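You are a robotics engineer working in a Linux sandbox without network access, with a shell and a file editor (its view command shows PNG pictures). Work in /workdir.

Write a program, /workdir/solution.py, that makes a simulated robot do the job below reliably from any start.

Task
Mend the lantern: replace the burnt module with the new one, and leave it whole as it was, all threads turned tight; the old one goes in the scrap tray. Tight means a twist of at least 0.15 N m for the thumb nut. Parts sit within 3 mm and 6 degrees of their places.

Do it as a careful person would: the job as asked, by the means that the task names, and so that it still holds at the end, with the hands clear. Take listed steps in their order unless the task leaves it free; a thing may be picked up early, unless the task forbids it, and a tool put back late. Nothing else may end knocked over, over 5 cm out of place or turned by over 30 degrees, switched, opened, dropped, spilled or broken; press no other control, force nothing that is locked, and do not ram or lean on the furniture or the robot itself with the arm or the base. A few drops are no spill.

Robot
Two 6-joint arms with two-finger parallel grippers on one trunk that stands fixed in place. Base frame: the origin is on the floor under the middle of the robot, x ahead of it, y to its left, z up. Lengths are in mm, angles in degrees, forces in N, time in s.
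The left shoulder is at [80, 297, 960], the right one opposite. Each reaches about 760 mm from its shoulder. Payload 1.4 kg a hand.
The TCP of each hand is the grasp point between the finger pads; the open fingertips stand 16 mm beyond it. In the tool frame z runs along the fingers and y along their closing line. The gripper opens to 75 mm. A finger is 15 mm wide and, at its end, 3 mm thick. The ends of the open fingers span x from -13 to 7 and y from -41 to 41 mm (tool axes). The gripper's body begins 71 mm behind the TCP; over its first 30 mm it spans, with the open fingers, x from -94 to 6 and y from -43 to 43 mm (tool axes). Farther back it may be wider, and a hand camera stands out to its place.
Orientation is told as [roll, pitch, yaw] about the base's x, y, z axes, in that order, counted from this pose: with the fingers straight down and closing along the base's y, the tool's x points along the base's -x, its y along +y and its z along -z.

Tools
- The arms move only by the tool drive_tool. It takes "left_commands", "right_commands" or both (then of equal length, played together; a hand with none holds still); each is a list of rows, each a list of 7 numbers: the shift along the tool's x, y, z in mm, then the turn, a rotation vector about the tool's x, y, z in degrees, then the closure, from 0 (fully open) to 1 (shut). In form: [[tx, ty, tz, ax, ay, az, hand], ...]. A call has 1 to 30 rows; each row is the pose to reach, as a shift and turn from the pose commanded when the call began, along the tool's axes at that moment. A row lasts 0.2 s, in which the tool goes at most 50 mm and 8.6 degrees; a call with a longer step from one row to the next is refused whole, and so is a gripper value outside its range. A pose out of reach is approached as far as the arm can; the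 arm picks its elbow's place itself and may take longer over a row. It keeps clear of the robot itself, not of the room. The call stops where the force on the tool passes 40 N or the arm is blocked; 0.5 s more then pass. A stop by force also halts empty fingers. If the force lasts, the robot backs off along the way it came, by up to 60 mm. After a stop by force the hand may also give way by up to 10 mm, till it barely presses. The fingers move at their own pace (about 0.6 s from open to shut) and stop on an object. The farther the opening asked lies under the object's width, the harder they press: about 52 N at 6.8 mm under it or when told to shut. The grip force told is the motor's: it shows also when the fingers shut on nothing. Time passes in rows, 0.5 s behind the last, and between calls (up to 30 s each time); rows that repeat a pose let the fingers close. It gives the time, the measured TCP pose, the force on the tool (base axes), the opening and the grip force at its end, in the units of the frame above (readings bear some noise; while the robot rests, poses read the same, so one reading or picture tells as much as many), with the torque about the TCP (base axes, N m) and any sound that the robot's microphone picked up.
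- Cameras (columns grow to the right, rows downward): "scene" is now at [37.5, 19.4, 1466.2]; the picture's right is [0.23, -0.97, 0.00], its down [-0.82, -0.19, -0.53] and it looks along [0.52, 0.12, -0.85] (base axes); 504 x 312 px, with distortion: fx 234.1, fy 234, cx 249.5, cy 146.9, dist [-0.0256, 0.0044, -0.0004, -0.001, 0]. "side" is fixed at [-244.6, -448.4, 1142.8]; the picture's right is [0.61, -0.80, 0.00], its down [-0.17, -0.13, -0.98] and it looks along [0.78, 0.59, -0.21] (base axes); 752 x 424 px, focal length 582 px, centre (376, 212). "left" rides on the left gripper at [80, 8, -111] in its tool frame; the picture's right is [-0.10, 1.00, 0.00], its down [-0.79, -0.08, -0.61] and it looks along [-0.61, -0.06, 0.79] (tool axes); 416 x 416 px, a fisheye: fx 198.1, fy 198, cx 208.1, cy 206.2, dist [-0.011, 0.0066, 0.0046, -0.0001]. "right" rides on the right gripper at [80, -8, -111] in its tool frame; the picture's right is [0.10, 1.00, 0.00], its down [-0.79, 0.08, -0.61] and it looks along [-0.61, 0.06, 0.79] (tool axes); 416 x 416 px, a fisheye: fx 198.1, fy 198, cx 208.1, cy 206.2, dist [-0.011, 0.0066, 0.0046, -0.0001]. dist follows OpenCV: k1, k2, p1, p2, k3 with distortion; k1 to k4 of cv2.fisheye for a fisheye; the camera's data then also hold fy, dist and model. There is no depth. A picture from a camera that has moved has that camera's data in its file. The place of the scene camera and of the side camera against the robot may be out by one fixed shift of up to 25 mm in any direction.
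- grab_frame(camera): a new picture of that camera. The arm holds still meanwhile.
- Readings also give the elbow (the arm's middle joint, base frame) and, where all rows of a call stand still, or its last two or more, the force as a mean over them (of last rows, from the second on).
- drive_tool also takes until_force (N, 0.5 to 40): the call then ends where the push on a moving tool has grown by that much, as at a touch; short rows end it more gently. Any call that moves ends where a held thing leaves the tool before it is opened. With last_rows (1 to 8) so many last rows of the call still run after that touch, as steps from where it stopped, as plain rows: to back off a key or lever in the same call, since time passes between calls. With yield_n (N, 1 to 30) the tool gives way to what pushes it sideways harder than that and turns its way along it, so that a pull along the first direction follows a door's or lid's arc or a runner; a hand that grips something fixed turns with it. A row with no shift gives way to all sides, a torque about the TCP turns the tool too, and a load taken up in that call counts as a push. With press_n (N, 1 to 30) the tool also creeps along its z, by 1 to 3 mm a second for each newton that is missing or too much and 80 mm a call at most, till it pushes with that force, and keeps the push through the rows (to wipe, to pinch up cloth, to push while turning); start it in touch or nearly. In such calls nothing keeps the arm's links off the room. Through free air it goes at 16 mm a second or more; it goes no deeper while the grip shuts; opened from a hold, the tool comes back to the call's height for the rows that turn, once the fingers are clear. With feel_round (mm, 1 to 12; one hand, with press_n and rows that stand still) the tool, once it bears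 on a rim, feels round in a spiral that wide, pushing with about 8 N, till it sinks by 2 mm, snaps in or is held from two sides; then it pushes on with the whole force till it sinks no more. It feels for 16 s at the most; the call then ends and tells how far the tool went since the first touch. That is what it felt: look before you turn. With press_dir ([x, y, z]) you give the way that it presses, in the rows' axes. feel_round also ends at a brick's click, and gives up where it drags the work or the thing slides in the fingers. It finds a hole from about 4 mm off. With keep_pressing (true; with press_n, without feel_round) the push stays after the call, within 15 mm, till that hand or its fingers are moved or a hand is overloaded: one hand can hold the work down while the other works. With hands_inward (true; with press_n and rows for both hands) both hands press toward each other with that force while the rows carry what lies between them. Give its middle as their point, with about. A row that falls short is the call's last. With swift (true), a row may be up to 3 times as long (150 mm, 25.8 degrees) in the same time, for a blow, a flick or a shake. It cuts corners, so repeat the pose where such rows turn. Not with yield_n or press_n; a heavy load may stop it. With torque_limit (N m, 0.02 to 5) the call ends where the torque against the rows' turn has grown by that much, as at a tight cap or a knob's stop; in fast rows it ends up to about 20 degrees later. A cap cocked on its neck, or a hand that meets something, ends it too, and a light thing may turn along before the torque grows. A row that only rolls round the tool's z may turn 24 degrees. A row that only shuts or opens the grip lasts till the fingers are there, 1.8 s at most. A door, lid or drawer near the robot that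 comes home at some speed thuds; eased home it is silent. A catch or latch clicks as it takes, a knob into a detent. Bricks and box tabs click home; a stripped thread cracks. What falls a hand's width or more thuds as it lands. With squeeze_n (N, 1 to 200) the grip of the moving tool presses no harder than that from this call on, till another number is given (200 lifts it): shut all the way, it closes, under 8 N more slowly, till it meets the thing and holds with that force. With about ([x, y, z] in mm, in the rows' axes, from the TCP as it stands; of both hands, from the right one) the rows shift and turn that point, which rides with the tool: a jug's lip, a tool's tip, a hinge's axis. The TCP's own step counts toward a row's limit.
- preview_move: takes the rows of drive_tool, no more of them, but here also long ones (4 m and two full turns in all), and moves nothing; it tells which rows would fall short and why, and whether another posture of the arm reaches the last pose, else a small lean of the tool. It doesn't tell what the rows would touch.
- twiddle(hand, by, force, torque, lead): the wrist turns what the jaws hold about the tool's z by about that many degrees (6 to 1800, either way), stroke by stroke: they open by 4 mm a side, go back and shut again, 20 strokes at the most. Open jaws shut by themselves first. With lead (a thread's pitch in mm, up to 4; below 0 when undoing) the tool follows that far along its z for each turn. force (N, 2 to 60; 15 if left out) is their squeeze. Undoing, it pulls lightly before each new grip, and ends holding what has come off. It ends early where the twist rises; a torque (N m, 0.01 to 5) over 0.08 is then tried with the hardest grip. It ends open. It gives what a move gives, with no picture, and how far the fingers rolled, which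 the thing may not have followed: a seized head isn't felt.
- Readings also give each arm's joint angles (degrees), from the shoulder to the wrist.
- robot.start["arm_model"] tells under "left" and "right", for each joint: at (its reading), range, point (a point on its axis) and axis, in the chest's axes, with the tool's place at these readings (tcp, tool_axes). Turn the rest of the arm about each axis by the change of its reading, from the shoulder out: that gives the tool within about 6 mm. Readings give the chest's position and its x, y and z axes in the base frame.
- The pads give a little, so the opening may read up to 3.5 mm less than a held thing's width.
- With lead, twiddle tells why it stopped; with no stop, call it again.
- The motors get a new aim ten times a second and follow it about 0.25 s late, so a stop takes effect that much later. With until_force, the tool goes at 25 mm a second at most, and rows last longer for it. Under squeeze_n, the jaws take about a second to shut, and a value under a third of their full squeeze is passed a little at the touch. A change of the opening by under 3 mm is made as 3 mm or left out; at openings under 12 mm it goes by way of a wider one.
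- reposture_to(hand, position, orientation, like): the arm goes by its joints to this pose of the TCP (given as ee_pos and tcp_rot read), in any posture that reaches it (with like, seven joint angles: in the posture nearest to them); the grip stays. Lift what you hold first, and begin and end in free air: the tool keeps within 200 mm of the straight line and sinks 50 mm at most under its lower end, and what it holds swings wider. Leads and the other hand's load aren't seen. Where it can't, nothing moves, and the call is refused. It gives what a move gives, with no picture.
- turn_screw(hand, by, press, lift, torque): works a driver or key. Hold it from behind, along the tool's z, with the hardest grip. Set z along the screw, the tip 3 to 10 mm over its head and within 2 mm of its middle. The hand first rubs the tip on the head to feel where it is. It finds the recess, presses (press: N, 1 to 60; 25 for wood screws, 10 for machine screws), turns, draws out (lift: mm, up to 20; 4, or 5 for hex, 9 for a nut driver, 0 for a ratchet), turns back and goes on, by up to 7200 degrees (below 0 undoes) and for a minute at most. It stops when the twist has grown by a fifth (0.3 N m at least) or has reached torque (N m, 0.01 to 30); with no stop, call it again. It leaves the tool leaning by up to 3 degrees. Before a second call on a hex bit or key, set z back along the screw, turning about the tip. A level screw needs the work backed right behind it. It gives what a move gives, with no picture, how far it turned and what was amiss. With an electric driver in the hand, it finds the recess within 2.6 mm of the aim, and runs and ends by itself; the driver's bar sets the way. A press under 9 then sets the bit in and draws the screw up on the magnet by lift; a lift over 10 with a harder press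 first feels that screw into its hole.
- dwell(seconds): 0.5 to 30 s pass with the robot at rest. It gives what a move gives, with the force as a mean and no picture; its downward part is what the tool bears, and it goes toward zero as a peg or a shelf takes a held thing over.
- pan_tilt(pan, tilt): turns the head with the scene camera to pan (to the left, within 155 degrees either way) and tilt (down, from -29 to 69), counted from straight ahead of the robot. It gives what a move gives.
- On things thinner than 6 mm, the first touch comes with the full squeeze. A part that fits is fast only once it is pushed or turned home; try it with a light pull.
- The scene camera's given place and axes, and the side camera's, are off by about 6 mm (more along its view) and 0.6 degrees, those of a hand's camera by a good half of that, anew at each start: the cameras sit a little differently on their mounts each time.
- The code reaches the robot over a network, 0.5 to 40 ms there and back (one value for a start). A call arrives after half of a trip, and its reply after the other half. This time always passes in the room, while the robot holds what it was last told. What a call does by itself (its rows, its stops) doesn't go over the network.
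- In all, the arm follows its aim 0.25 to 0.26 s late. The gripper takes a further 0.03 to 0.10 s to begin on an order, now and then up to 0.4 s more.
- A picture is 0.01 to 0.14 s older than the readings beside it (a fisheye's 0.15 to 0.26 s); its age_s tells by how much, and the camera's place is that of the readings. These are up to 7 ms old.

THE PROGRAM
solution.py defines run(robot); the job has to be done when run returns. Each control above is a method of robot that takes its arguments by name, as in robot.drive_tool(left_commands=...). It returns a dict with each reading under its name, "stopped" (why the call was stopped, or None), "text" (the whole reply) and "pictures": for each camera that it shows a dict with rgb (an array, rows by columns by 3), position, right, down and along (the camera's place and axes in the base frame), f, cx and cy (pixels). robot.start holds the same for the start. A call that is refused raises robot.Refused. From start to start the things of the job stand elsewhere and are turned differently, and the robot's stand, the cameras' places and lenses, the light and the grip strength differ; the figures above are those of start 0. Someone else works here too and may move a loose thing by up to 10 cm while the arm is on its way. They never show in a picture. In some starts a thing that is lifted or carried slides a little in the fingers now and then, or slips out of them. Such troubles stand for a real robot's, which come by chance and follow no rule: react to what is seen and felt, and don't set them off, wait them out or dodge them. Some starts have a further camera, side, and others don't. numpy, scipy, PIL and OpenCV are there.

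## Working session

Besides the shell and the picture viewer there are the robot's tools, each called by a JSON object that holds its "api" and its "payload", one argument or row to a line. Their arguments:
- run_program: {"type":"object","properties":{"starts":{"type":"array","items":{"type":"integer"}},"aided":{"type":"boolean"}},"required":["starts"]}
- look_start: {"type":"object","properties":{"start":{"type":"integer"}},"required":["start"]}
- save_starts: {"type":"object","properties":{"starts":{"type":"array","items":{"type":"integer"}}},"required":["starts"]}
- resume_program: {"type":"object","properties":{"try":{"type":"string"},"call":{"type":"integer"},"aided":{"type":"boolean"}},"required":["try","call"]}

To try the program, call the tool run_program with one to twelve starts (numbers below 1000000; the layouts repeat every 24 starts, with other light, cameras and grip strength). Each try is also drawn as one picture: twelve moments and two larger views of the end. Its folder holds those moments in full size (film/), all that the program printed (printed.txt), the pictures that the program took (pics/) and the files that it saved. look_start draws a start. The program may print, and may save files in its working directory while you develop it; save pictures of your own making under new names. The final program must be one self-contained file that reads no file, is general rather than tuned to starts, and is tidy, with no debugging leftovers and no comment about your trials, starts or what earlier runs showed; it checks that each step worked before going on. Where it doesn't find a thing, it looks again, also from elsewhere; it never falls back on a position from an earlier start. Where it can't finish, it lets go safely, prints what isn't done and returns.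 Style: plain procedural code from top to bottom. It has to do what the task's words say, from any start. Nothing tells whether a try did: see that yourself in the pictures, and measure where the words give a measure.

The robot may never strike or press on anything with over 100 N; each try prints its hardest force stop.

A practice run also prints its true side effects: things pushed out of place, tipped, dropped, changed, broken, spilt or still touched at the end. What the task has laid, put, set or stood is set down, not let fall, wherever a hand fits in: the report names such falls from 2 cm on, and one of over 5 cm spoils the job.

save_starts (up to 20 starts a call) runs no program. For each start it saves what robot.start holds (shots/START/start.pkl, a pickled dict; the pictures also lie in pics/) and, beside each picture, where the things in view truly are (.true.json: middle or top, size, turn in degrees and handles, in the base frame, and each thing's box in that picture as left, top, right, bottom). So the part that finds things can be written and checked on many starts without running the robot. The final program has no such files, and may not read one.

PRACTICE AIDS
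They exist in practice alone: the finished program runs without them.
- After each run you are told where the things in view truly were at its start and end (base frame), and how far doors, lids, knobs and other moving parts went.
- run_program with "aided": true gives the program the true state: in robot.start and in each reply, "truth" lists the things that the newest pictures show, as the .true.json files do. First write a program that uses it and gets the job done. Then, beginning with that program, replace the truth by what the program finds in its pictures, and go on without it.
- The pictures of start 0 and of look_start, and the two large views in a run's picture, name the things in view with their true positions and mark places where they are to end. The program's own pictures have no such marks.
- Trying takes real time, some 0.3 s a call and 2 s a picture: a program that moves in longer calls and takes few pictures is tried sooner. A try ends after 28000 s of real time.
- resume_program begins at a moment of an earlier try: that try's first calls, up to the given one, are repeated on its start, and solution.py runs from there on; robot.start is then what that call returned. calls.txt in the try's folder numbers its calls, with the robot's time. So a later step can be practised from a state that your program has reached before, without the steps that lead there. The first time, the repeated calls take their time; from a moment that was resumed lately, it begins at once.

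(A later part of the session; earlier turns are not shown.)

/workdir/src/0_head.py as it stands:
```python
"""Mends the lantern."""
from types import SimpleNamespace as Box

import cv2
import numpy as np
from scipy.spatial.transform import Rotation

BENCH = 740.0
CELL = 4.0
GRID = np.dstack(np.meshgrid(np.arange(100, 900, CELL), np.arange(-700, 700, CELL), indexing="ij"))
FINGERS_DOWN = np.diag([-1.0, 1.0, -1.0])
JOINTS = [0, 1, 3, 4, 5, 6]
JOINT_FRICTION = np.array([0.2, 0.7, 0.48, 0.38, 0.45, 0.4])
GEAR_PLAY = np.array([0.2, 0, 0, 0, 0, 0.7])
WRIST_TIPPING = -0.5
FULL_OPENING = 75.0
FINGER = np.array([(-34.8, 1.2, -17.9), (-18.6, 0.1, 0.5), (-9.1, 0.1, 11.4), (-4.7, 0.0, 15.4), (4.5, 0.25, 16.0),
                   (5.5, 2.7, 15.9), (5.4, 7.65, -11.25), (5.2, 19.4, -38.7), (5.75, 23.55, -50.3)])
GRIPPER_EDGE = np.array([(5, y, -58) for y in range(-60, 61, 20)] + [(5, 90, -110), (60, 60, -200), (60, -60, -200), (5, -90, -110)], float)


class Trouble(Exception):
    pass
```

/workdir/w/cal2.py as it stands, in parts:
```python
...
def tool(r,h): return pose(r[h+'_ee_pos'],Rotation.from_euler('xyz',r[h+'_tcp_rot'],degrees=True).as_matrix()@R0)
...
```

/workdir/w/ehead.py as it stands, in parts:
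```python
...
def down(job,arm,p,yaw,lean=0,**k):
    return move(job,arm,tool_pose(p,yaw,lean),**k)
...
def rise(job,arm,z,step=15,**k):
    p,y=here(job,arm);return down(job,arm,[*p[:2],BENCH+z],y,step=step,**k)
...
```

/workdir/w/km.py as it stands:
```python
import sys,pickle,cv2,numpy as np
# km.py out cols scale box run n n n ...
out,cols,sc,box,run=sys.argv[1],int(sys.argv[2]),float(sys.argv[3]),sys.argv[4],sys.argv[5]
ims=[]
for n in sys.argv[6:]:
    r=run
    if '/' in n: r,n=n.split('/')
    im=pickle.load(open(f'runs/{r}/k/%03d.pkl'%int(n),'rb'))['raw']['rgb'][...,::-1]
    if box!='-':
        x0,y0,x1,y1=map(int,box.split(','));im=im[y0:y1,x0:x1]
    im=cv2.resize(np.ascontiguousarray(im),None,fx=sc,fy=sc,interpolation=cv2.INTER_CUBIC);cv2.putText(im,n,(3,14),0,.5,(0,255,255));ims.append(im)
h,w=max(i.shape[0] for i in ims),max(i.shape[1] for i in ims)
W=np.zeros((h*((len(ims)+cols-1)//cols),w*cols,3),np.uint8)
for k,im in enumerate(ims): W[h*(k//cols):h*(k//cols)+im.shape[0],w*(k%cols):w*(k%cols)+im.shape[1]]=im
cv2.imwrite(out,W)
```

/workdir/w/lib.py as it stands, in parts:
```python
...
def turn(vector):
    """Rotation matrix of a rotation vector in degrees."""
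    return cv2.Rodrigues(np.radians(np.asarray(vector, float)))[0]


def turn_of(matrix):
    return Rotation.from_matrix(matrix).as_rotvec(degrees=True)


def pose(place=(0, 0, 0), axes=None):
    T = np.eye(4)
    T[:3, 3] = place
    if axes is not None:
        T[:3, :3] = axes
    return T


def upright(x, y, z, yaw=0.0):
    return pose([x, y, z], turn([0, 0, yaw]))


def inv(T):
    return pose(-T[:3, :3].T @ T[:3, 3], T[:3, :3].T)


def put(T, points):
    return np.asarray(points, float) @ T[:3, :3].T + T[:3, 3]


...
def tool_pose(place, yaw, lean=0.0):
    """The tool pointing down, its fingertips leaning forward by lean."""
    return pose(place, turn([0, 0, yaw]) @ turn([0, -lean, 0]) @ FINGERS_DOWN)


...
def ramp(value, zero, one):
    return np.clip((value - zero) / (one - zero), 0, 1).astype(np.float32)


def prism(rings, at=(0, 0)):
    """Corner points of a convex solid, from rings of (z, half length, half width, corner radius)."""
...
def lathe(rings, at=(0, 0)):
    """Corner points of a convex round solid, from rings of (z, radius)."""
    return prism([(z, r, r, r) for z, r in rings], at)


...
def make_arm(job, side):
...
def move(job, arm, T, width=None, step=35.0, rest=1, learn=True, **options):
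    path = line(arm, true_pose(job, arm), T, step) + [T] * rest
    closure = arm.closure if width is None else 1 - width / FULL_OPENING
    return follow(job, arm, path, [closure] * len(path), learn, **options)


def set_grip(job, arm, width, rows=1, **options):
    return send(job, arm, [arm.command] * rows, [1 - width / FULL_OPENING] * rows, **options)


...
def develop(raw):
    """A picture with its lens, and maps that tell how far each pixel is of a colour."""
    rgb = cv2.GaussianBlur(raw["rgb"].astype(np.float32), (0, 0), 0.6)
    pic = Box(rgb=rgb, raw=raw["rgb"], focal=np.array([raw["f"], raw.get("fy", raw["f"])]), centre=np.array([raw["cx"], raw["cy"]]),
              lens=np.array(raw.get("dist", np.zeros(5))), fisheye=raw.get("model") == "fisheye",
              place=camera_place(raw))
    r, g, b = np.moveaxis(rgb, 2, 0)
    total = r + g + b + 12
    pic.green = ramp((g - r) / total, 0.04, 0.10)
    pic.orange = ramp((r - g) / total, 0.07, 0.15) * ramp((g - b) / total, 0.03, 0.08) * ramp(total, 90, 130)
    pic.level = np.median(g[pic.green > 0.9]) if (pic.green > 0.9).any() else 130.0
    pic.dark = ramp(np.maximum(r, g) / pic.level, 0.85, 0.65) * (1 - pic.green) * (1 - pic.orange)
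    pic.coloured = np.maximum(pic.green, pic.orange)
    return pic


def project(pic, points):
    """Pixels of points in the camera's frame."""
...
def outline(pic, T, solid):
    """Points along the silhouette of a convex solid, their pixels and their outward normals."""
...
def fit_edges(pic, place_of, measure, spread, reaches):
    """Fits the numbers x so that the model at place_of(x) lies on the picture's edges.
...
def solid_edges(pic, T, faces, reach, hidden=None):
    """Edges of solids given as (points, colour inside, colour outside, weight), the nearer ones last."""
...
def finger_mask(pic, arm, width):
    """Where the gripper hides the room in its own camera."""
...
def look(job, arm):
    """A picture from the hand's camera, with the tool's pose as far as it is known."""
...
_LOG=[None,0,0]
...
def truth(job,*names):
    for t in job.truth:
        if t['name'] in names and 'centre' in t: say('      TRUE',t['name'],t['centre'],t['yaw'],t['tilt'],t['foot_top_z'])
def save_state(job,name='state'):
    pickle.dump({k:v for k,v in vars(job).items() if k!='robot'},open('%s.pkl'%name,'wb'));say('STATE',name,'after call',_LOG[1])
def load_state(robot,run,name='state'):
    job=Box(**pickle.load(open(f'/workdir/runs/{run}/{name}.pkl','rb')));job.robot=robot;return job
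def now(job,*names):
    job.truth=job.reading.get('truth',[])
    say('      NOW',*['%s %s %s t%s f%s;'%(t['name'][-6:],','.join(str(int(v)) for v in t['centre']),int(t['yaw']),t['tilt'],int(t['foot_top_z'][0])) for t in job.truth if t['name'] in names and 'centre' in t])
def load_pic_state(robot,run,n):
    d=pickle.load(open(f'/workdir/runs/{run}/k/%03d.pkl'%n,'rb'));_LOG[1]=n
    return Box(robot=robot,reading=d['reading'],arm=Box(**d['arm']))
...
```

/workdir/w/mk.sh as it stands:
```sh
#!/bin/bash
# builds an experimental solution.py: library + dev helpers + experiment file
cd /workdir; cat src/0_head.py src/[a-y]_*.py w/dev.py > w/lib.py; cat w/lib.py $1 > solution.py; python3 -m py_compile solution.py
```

View /workdir/w/a.png

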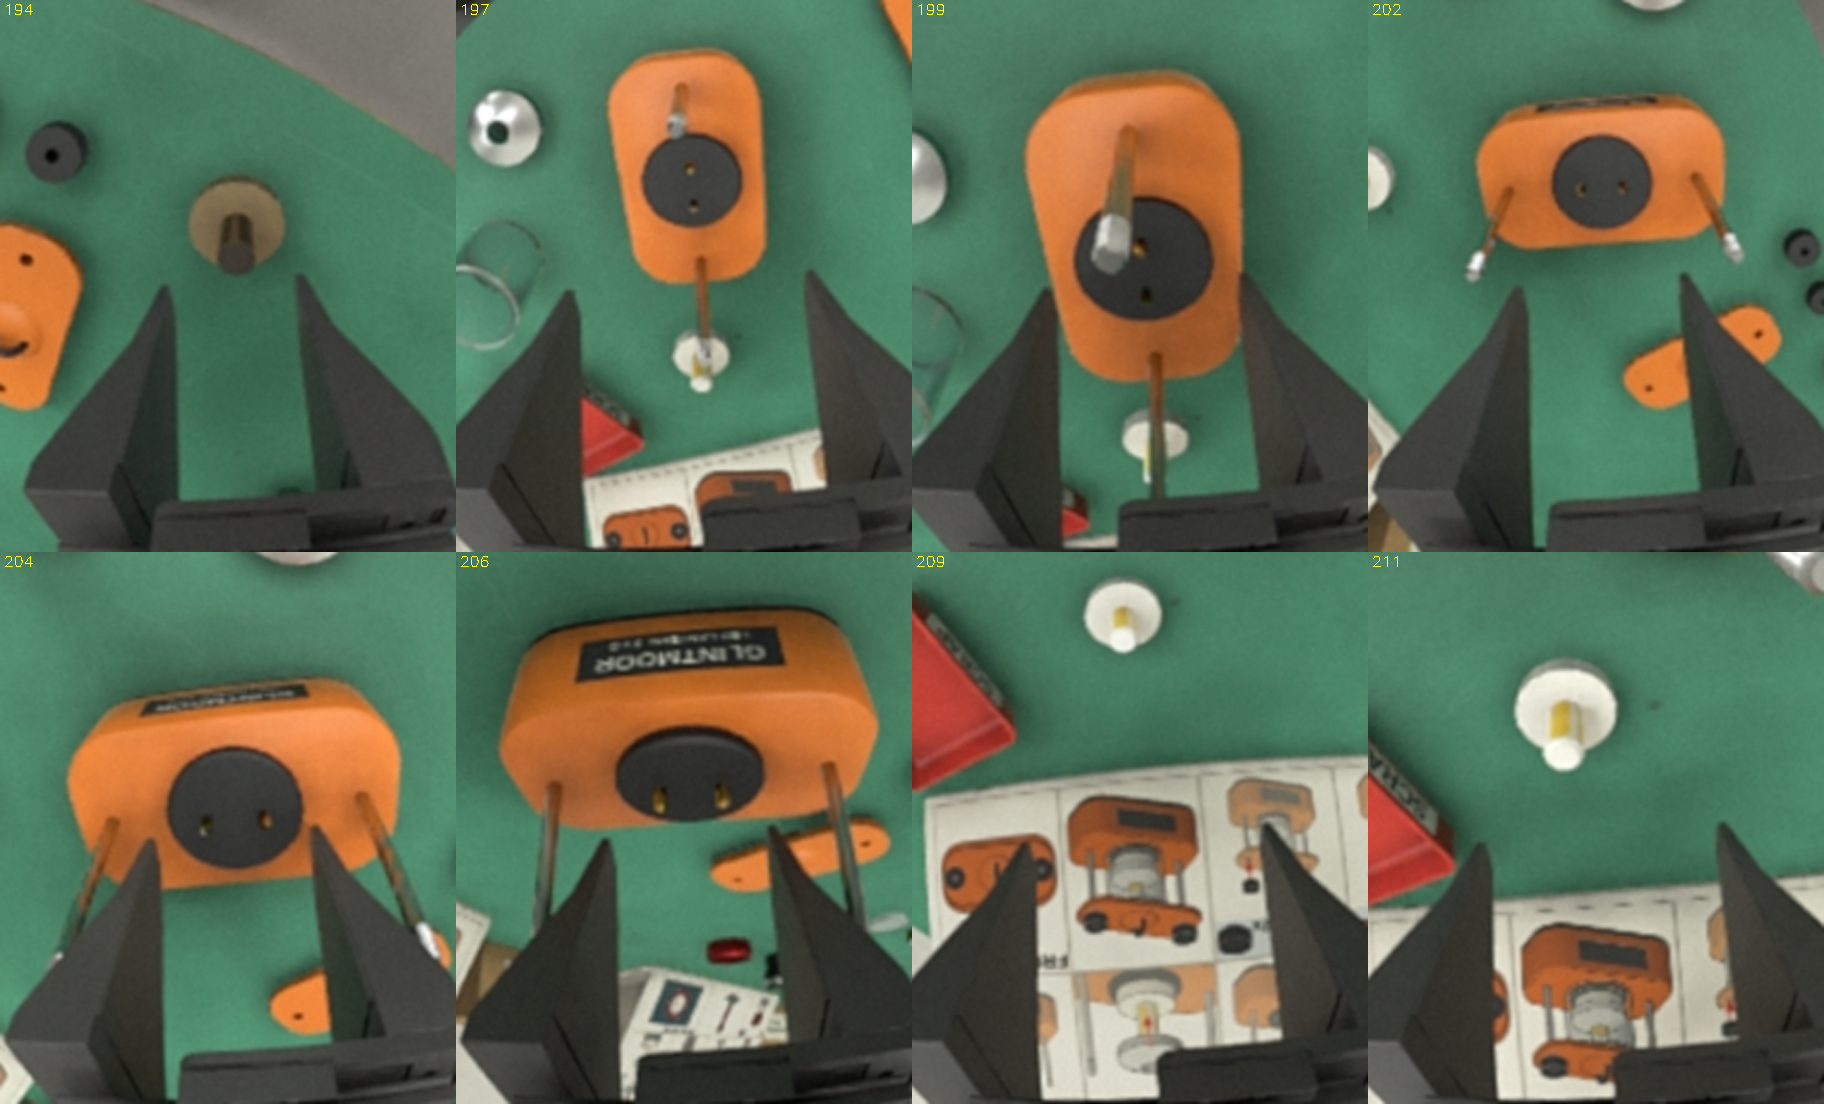

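```bash
cd /workdir; python3 w/km.py w/a.png 2 8 150,100,235,175 015_start0 211; python3 w/km.py w/b.png 1 8 165,130,250,205 015_start0 194;python3 w/km.py w/c.png 1 8 90,140,175,215 013_start0 157; python3 w/km.py w/d.png 1 8 170,155,255,230 014_start0 174;python3 w/km.py w/e.png 1 8 160,135,245,210 015_start0 206; python3 w/km.py w/f.png 1 8 170,235,255,310 015_start0 209; python3 - <<'E'
import cv2,numpy as np
I=[cv2.imread(f'/workdir/w/{c}.png')[:600,:680] for c in 'abcdef']
cv2.imwrite('/workdir/w/a.png',np.vstack([np.hstack(I[:3]),np.hstack(I[3:])]))
E
```

```text
(no output)
```

View /workdir/w/a.png

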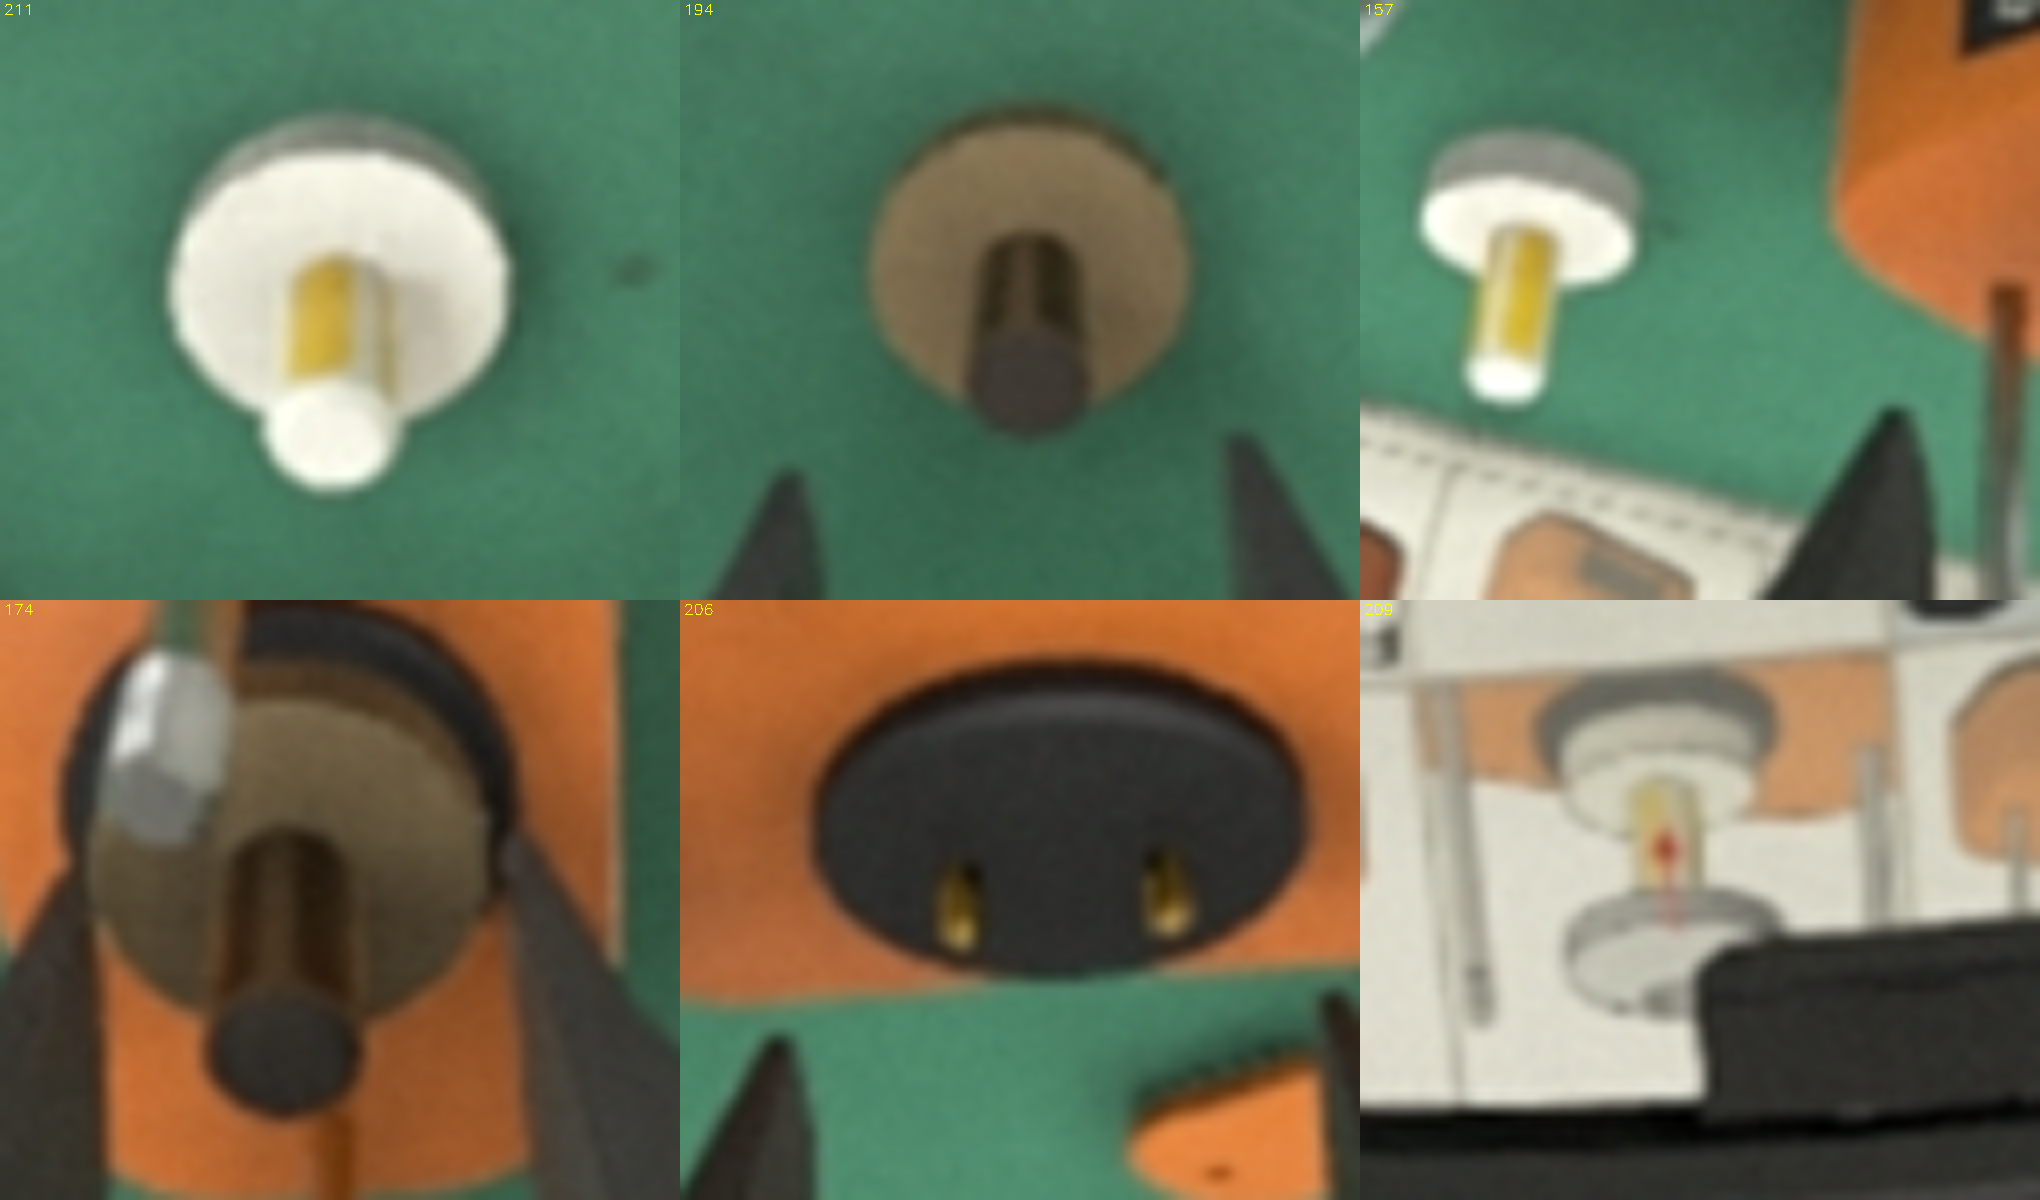

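```bash
cd /workdir; cat w/ehead.py > w/e10.py; cat >> w/e10.py <<'E'
def run(robot):
    job=load_state(robot,'015_start0','seat');arm=job.arm;L=job.L;_LOG[1]=212
    M=[477-4,106-1]
    down(job,arm,[*M,915],-25,width=40);down(job,arm,[*M,810],-25);look(job,arm)
    down(job,arm,[*M,773],-25,step=10);look(job,arm)
    set_grip(job,arm,6,3);look(job,arm);now(job,'new module')
    rise(job,arm,100);rise(job,arm,230,step=35);look(job,arm);now(job,'new module')
    save_state(job,'held')
    right=make_arm(job,'right')
    move(job,arm,pose([400,60,1000],turn([-75,0,0])@tool_pose([0,0,0],-20)[:3,:3]));now(job,'new module')
    down(job,right,[380,-150,960],70,lean=20);look(job,right)
    down(job,right,[400,-5,970],80,lean=50);look(job,right)
    down(job,right,[400,25,960],80,lean=55);look(job,right);now(job,'new module')
E
bash w/mk.sh w/e10.py
```

```text
(no output)
```

{"api": "resume_program", "payload": {
  "try": "runs/015_start0",
  "call": 212,
  "aided": true
}}

```text
start 0: the program crashed; ended at 314 s after 0 calls; force stops 0; side effects: none; picture: runs/016_start0/film.png
truly, at the start (base frame, mm): lantern base middle [429.0, 232.0, 804.0], turned -31.0 degrees; new module middle [556.0, 151.0, 760.0], turned 125.0 degrees; cone reflector middle [429.0, 232.0, 811.0], turned -31.0 degrees; lantern globe middle [429.0, 232.0, 818.0], turned -31.0 degrees; lantern hood middle [429.0, 232.0, 860.0], turned -31.0 degrees; thumb nut middle [389.0, 256.0, 863.0], turned -31.0 degrees; thumb nut middle [469.0, 207.0, 863.0], turned -31.0 degrees; burnt module middle [429.0, 232.0, 812.0], turned -31.0 degrees; scrap tray top [544.0, 12.0, 744.0], turned -176.0 degrees; scrap tray middle [544.0, 12.0, 753.0], turned -176.0 degrees
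truly, at the end (base frame, mm): lantern base middle [431.0, 232.0, 804.0], turned -30.0 degrees; new module middle [477.0, 106.0, 760.0], turned 135.0 degrees; cone reflector middle [348.0, 157.0, 748.0], turned -21.0 degrees; lantern globe middle [411.0, 89.0, 772.0], turned -17.0 degrees; lantern hood middle [454.0, 399.0, 756.0], turned 0.0 degrees; thumb nut middle [352.0, 351.0, 747.0], turned 97.0 degrees; thumb nut middle [353.0, 398.0, 747.0], turned 113.0 degrees; burnt module middle [352.0, 480.0, 760.0], turned 32.0 degrees; scrap tray top [544.0, 12.0, 744.0], turned -176.0 degrees; scrap tray middle [544.0, 12.0, 753.0], turned -176.0 degrees; leaflet middle [779.0, 130.0, 873.0], turned -105.0 degrees
Traceback (most recent call last):
  File "solution.py", line 534, in run
    down(job,arm,[*M,915],-25,width=40);down(job,arm,[*M,810],-25);look(job,arm)
    ~~~~^^^^^^^^^^^^^^^^^^^^^^^^^^^^^^^
  File "solution.py", line 513, in down
    return move(job,arm,tool_pose(p,yaw,lean),**k)
  File "solution.py", line 260, in move
    return follow(job, arm, path, [closure] * len(path), learn, **options)
  File "solution.py", line 224, in follow
    raise Trouble("a pose is out of the arm's reach")
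<run_path>.Trouble: a pose is out of the arm's reach
```

```bash
cd /workdir; cut -c1-150 runs/016_start0/log.txt; ls runs/016_start0/k | tr '\n' ' '; python3 w/km.py w/a.png 4 3.6 140,120,280,270 016_start0 $(ls runs/016_start0/k | sed 's/.pkl//' | tail -8)
```

```text
cut: runs/016_start0/log.txt: No such file or directory
ls: cannot access 'runs/016_start0/k': No such file or directory
ls: cannot access 'runs/016_start0/k': No such file or directory
Traceback (most recent call last):
  File "/workdir/w/km.py", line 12, in <module>
    h,w=max(i.shape[0] for i in ims),max(i.shape[1] for i in ims)
        ~~~^^^^^^^^^^^^^^^^^^^^^^^^^
ValueError: max() iterable argument is empty
```

View /workdir/w/a.png

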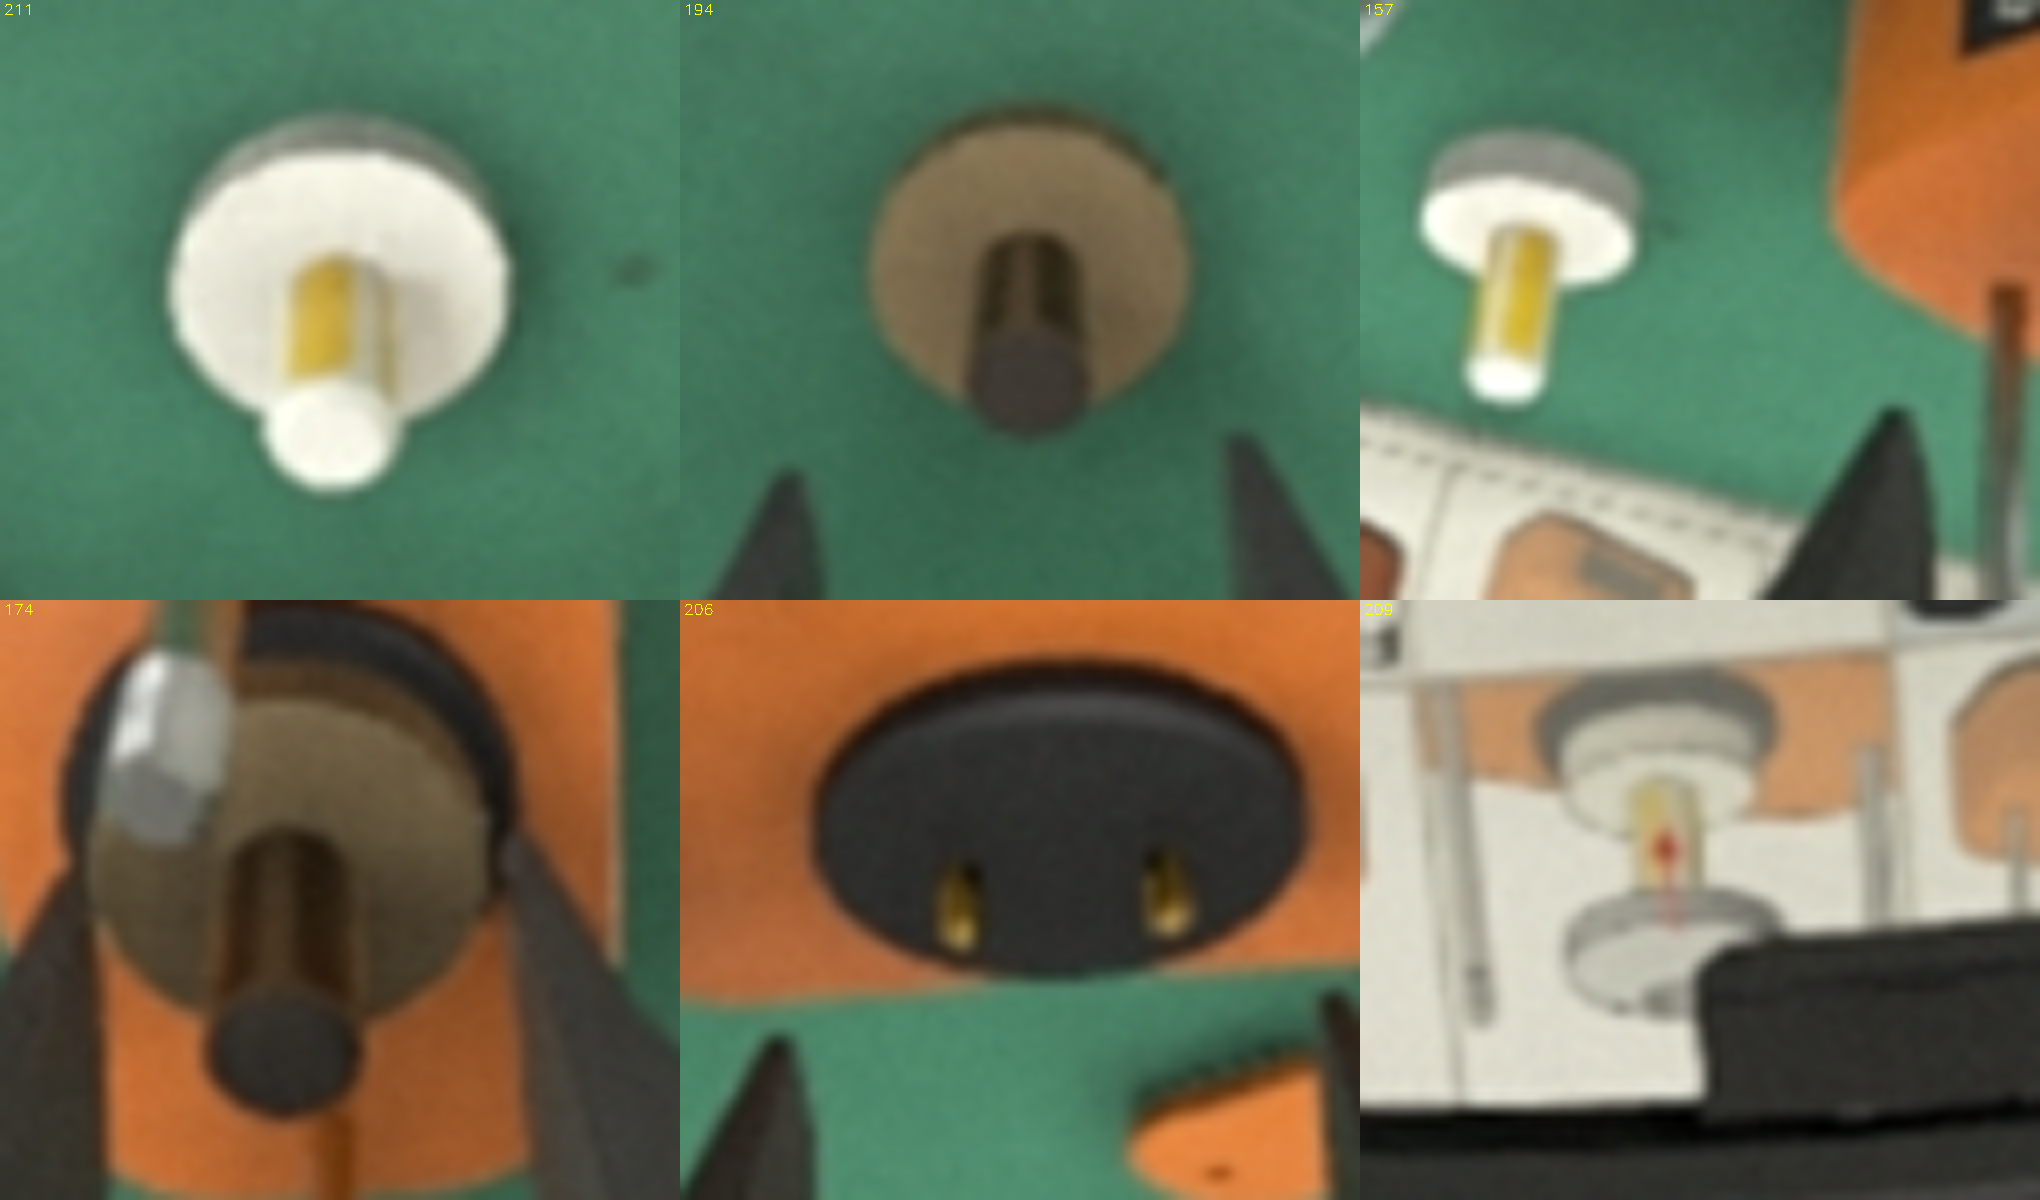

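```bash
cd /workdir; sed -i 's/down(job,arm,\[\*M,915\],-25,width=40)/down(job,arm,[*M,890],-25,10,width=40)/; s/rise(job,arm,100);rise(job,arm,230,step=35)/rise(job,arm,100);down(job,arm,[420,90,970],-25,15)/' w/e10.py; bash w/mk.sh w/e10.py
```

```text
(no output)
```

{"api": "resume_program", "payload": {
  "try": "runs/015_start0",
  "call": 212,
  "aided": true
}}

```text
start 0: the program crashed; ended at 323 s after 10 calls; force stops 0; side effects: ln led is still touched; picture: runs/017_start0/film.png
truly, at the start (base frame, mm): lantern base middle [429.0, 232.0, 804.0], turned -31.0 degrees; new module middle [556.0, 151.0, 760.0], turned 125.0 degrees; cone reflector middle [429.0, 232.0, 811.0], turned -31.0 degrees; lantern globe middle [429.0, 232.0, 818.0], turned -31.0 degrees; lantern hood middle [429.0, 232.0, 860.0], turned -31.0 degrees; thumb nut middle [389.0, 256.0, 863.0], turned -31.0 degrees; thumb nut middle [469.0, 207.0, 863.0], turned -31.0 degrees; burnt module middle [429.0, 232.0, 812.0], turned -31.0 degrees; scrap tray top [544.0, 12.0, 744.0], turned -176.0 degrees; scrap tray middle [544.0, 12.0, 753.0], turned -176.0 degrees
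truly, at the end (base frame, mm): lantern base middle [431.0, 232.0, 804.0], turned -30.0 degrees; new module middle [424.0, 89.0, 960.0], turned 136.0 degrees; cone reflector middle [348.0, 157.0, 748.0], turned -21.0 degrees; lantern globe middle [411.0, 89.0, 772.0], turned -17.0 degrees; lantern hood middle [454.0, 399.0, 756.0], turned 0.0 degrees; thumb nut middle [352.0, 351.0, 747.0], turned 97.0 degrees; thumb nut middle [353.0, 398.0, 747.0], turned 113.0 degrees; burnt module middle [352.0, 480.0, 760.0], turned 32.0 degrees; scrap tray top [544.0, 12.0, 744.0], turned -176.0 degrees; scrap tray middle [544.0, 12.0, 753.0], turned -176.0 degrees; leaflet middle [779.0, 130.0, 873.0], turned -105.0 degrees
Traceback (most recent call last):
  File "solution.py", line 539, in run
    right=make_arm(job,'right')
  File "solution.py", line 116, in make_arm
    raw = job.robot.start["pictures"][side]
          ~~~~~~~~~~~~~~~~~~~~~~~~~~~^^^^^^
KeyError: 'right'
```

```bash
cd /workdir; cut -c1-150 runs/017_start0/log.txt; ls runs/017_start0/k | tr '\n' ' '; python3 w/km.py w/a.png 4 3 140,120,280,270 017_start0 $(ls runs/017_start0/k | sed 's/.pkl//' | tail -8)
```

```text
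  . 213 t 315.4 4 l [469.8 105.5 887.9] -25.3 F [-0.7, -0.1, -1.1] [-0.01, -0.07, 0.03] o 39.8 0.0 
  . 214 t 316.7 4 l [472.8 104.5 808.1] -25.0 F [-4.9, 2.1, 0.5] [0.0, -0.04, -0.04] o 39.8 0.0 
  . 216 t 318.3 5 l [472.  105.4 770.5] -24.8 F [-2.4, 0.8, 1.5] [0.01, 0.03, 0.03] o 39.8 0.1 
  . 218 t 319.8 3 l [472.3 105.4 770.5] -24.8 F [1.0, -0.3, 1.5] [-0.02, 0.0, 0.01] o 13.0 38.9 
      NOW module 478,108,760 136 t0 f740;
  . 220 t 321.6 6 l [472.9 106.4 837.4] -24.9 F [0.3, 0.7, -1.8] [-0.06, -0.03, -0.02] o 13.0 38.4 
  . 221 t 323.3 6 l [418.2  90.2 970. ] -24.9 F [3.9, -2.6, 1.3] [-0.03, 0.0, -0.03] o 13.0 38.5 
      NOW module 424,89,960 136 t15 f935;
STATE held after call 222
215.pkl 217.pkl 219.pkl 222.pkl 
```

```bash
cd /workdir; cat w/ehead.py > w/e10.py; cat >> w/e10.py <<'E'
def run(robot):
    job=load_state(robot,'017_start0','held');arm=job.arm;L=job.L;_LOG[1]=222
    st=pickle.load(open('/workdir/shots/0/start.pkl','rb'))
    right=make_arm(Box(robot=Box(start=st),reading=st),'right')
    move(job,arm,pose([400,60,1000],turn([-70,0,0])@tool_pose([0,0,0],-20)[:3,:3]));now(job,'new module')
    down(job,right,[380,-150,960],70,lean=20);look(job,right)
    down(job,right,[400,-5,970],80,lean=50);look(job,right)
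    down(job,right,[400,20,955],80,lean=55);look(job,right);now(job,'new module')
E
bash w/mk.sh w/e10.py
```

```text
(no output)
```

{"api": "resume_program", "payload": {
  "try": "runs/017_start0",
  "call": 222,
  "aided": true
}}

```text
start 0: the program ran to its end; ended at 332 s after 7 calls; force stops 0; side effects: ln led is still touched; picture: runs/018_start0/film.png
truly, at the start (base frame, mm): lantern base middle [429.0, 232.0, 804.0], turned -31.0 degrees; new module middle [556.0, 151.0, 760.0], turned 125.0 degrees; cone reflector middle [429.0, 232.0, 811.0], turned -31.0 degrees; lantern globe middle [429.0, 232.0, 818.0], turned -31.0 degrees; lantern hood middle [429.0, 232.0, 860.0], turned -31.0 degrees; thumb nut middle [389.0, 256.0, 863.0], turned -31.0 degrees; thumb nut middle [469.0, 207.0, 863.0], turned -31.0 degrees; burnt module middle [429.0, 232.0, 812.0], turned -31.0 degrees; scrap tray top [544.0, 12.0, 744.0], turned -176.0 degrees; scrap tray middle [544.0, 12.0, 753.0], turned -176.0 degrees
truly, at the end (base frame, mm): lantern base middle [431.0, 232.0, 804.0], turned -30.0 degrees; new module middle [407.0, 55.0, 993.0], turned 165.0 degrees; cone reflector middle [348.0, 157.0, 748.0], turned -21.0 degrees; lantern globe middle [411.0, 89.0, 772.0], turned -17.0 degrees; lantern hood middle [454.0, 399.0, 756.0], turned 0.0 degrees; thumb nut middle [352.0, 351.0, 747.0], turned 97.0 degrees; thumb nut middle [353.0, 398.0, 747.0], turned 113.0 degrees; burnt module middle [352.0, 480.0, 760.0], turned 32.0 degrees; scrap tray top [544.0, 12.0, 744.0], turned -176.0 degrees; scrap tray middle [544.0, 12.0, 753.0], turned -176.0 degrees; leaflet middle [779.0, 130.0, 873.0], turned -105.0 degrees
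```

```bash
cd /workdir; cut -c1-150 runs/018_start0/log.txt; ls runs/018_start0/k | tr '\n' ' '; python3 w/km.py w/a.png 3 3.6 140,120,280,270 018_start0 017_start0/215 017_start0/217 017_start0/222 $(ls runs/018_start0/k | sed 's/.pkl//' | tail -8)
```

```text
  . 223 t 326.1 11 l [401.3  59.9 998.3] -45.7 F [-0.3, 0.2, 0.4] [0.05, -0.02, 0.04] o 13.0 38.3 
      NOW module 407,54,993 165 t69 f960;
  . 224 t 329.0 12 r [ 379.8 -151.3  957. ] 69.9 F [1.7, 0.4, 0.6] [-0.02, 0.03, -0.06] o 75.0 0.1 
  . 226 t 330.7 6 r [399.6  -5.8 969.1] 79.8 F [-0.4, -0.4, 1.1] [-0.08, -0.04, 0.02] o 75.0 0.1 
  . 228 t 331.7 2 r [399.5  19.6 954.6] 80.1 F [-1.0, -1.0, 0.9] [-0.01, 0.01, 0.01] o 75.0 0.1 
      NOW module 407,55,993 165 t69 f959;
225.pkl 227.pkl 229.pkl 
```

View /workdir/w/a.png

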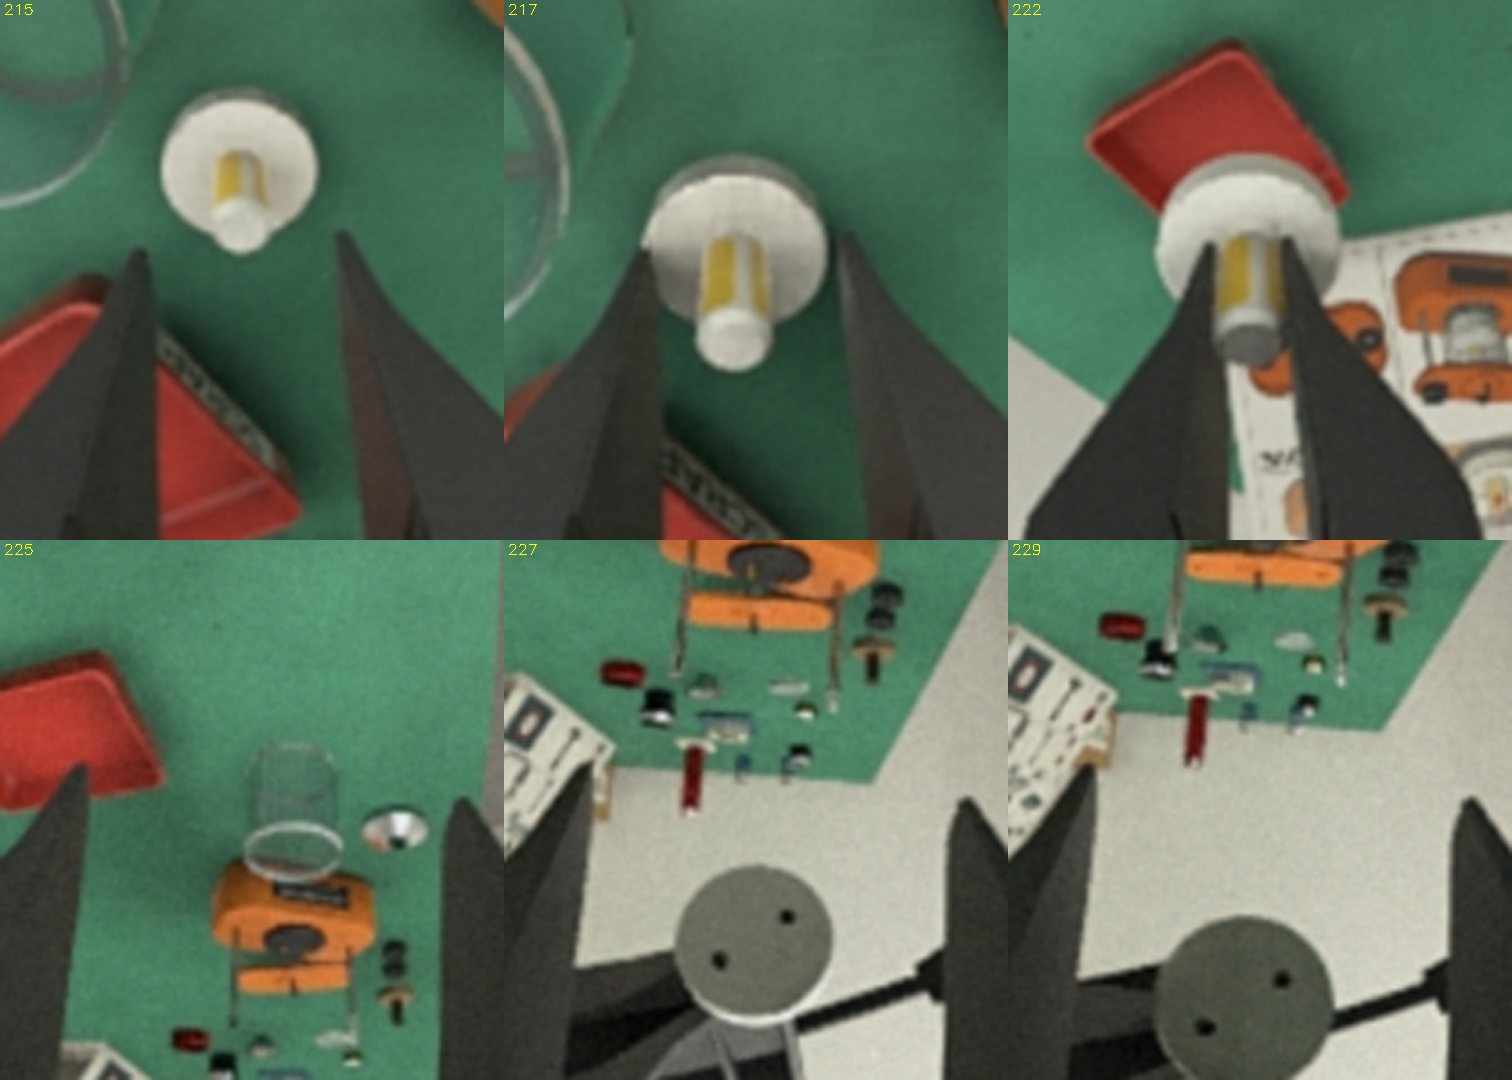

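```bash
cd /workdir; python3 - <<'E'
s=open('src/c_cam.py').read()
s=s.replace("""    pic.coloured = np.maximum(pic.green, pic.orange)
""","""    pic.coloured = np.maximum(pic.green, pic.orange)
    pic.pale = ramp(rgb.min(2) / pic.level, 0.65, 1.4)
    pic.not_pale, pic.not_orange, pic.not_green = 1 - pic.pale, 1 - pic.orange, 1 - pic.green
""")
open('src/c_cam.py','w').write(s)
E
bash w/mk.sh w/ehead.py; cat > w/off.py <<'E'
import sys;sys.path.insert(0,'/workdir/w')
from lib import *
from scipy.optimize import least_squares
def load(run,n):
    d=pickle.load(open(f'/workdir/runs/{run}/k/%03d.pkl'%n,'rb'));pic=develop(d['raw']);arm=Box(**d['arm'])
    pic.tool,pic.width,pic.n=d['tool'],d['width'],n;pic.place=pic.tool@arm.mount;pic.hidden=finger_mask(pic,arm,pic.width);pic.truth=d['truth'];pic.arm=arm;pic.reading=d['reading']
    return pic
def tr(pic,name,k=0):
    t=[t for t in pic.truth if t['name']==name and 'centre' in t][k];return upright(*t['centre'][:2],t['foot_top_z'][0],t['yaw'])
def fit6(pic,T0,faces,sig=(6,6,3,1,1,3),reaches=(10,6,4,2.5,2.5),mid=60):
    return fit_edges(pic,lambda x:T0@pose([0,0,mid])@pose(x[:3],turn(x[3:]))@pose([0,0,-mid]),lambda T,r:solid_edges(pic,T,faces,r,pic.hidden),np.diag(sig)**2.,reaches)
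def draw(pic,items,box=(110,70,300,300),sc=3):
    im=cv2.resize(np.ascontiguousarray(pic.raw[box[1]:box[3],box[0]:box[2],::-1]),None,fx=sc,fy=sc,interpolation=cv2.INTER_CUBIC)
    for T,solid in items:
        px=outline(pic,T,solid)[1] if len(solid)>8 else project(pic,put(T,solid))
        for p in (px-box[:2]+.5)*sc-.5: cv2.circle(im,tuple(np.round(p*8).astype(int)),6,(255,0,255),-1,cv2.LINE_AA,3)
    cv2.putText(im,str(pic.n),(3,14),0,.5,(0,255,255));return im
def sheet(ims,cols,out='/workdir/w/a.png'):
    h,w=max(i.shape[0] for i in ims),max(i.shape[1] for i in ims)
    W=np.zeros((h*((len(ims)+cols-1)//cols),w*cols,3),np.uint8)
    for k,im in enumerate(ims): W[h*(k//cols):h*(k//cols)+im.shape[0],w*(k%cols):w*(k%cols)+im.shape[1]]=im
    cv2.imwrite(out,W)
E
cat > w/cal5.py <<'E'
from off import *
def model(d):
    return [(prism([(d[3],d[0],d[1],d[2]),(d[4],d[0],d[1],d[2])]),'orange','green',1),(lathe([(46.,d[5]),(d[6],d[5])]),'dark','orange',1)]
d0=np.array([62.03,36.2,23.9,6.5,44.5,26,51.])
P=[load('015_start0',n) for n in (197,199,202,204,206)]
T=[inv(p.place)@upright(427,230.7,740,-30) for p in P]
d=d0.copy()
for it in range(4):
    F=[fit6(p,t,model(d),(4,4,2,.6,.6,2)) for p,t in zip(P,T)];T=[f.T for f in F]
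    E=[[solid_edges(p,t,[m if i==j else m[:3]+(0,) for j,m in enumerate(model(d))],2,p.hidden) for i in range(2)] for p,t in zip(P,T)]
    def res(v):
        o=[(v[:7]-d0)*[1,1,1,.3,.3,1,1]*.3]
        for k,(p,t) in enumerate(zip(P,T)):
            x=v[7+6*k:13+6*k];tt=t@pose(x[:3],turn(x[3:]));o.append(x*.05)
            for i in range(2):
                px=outline(p,tt,model(v[:7])[i][0]);_,e,nn,w=E[k][i]
                dist=np.linalg.norm(e[:,None]-px[1][None],axis=2);j=dist.argmin(1)
                o.append(((px[1][j]-e)*px[2][j]).sum(1)*np.sqrt(w))
        return np.concatenate(o)
    r=least_squares(res,np.r_[d,np.zeros(6*len(P))],loss='soft_l1',f_scale=.3,diff_step=None,x_scale=1,max_nfev=15);d=r.x[:7];print(d,[(round(f.rms,2),int(f.support)) for f in F])
for p,t in zip(P,T): print((p.place@t)[:3,3],turn_of((p.place@t)[:3,:3]))
sheet([draw(p,[(t,m[0]) for m in model(d)]+[(t,lathe([(52,2),(58,2)],(s*10,0))) for s in(-1,1)]+[(t,lathe([(116,3),(128,3)],(s*47,0))) for s in(-1,1)],(110,80,310,270),3.2) for p,t in zip(P,T)][1:],2)
E
python3 w/cal5.py
```

```text
[62.41 36.31 24.45  5.72 43.04 25.04 49.54] [(0.36, 125), (0.45, 123), (0.46, 128), (0.47, 120), (0.38, 163)]
[62.3  36.23 24.43  5.68 43.01 24.96 49.49] [(0.13, 154), (0.14, 179), (0.2, 147), (0.14, 164), (0.18, 196)]
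[62.24 36.19 24.42  5.68 42.96 24.93 49.43] [(0.12, 154), (0.14, 178), (0.2, 147), (0.13, 164), (0.17, 196)]
[62.21 36.18 24.4   5.69 42.91 24.91 49.41] [(0.12, 154), (0.14, 178), (0.2, 147), (0.13, 164), (0.16, 195)]
[426.34 232.17 740.43] [ -0.55  -0.1  -30.08]
[427.83 229.55 742.09] [ -0.03  -0.7  -30.25]
[426.41 229.41 740.64] [  0.55  -0.18 -31.19]
[427.87 231.72 741.54] [  0.2   -0.16 -29.32]
[426.61 233.02 741.88] [  1.09   0.12 -30.87]
```

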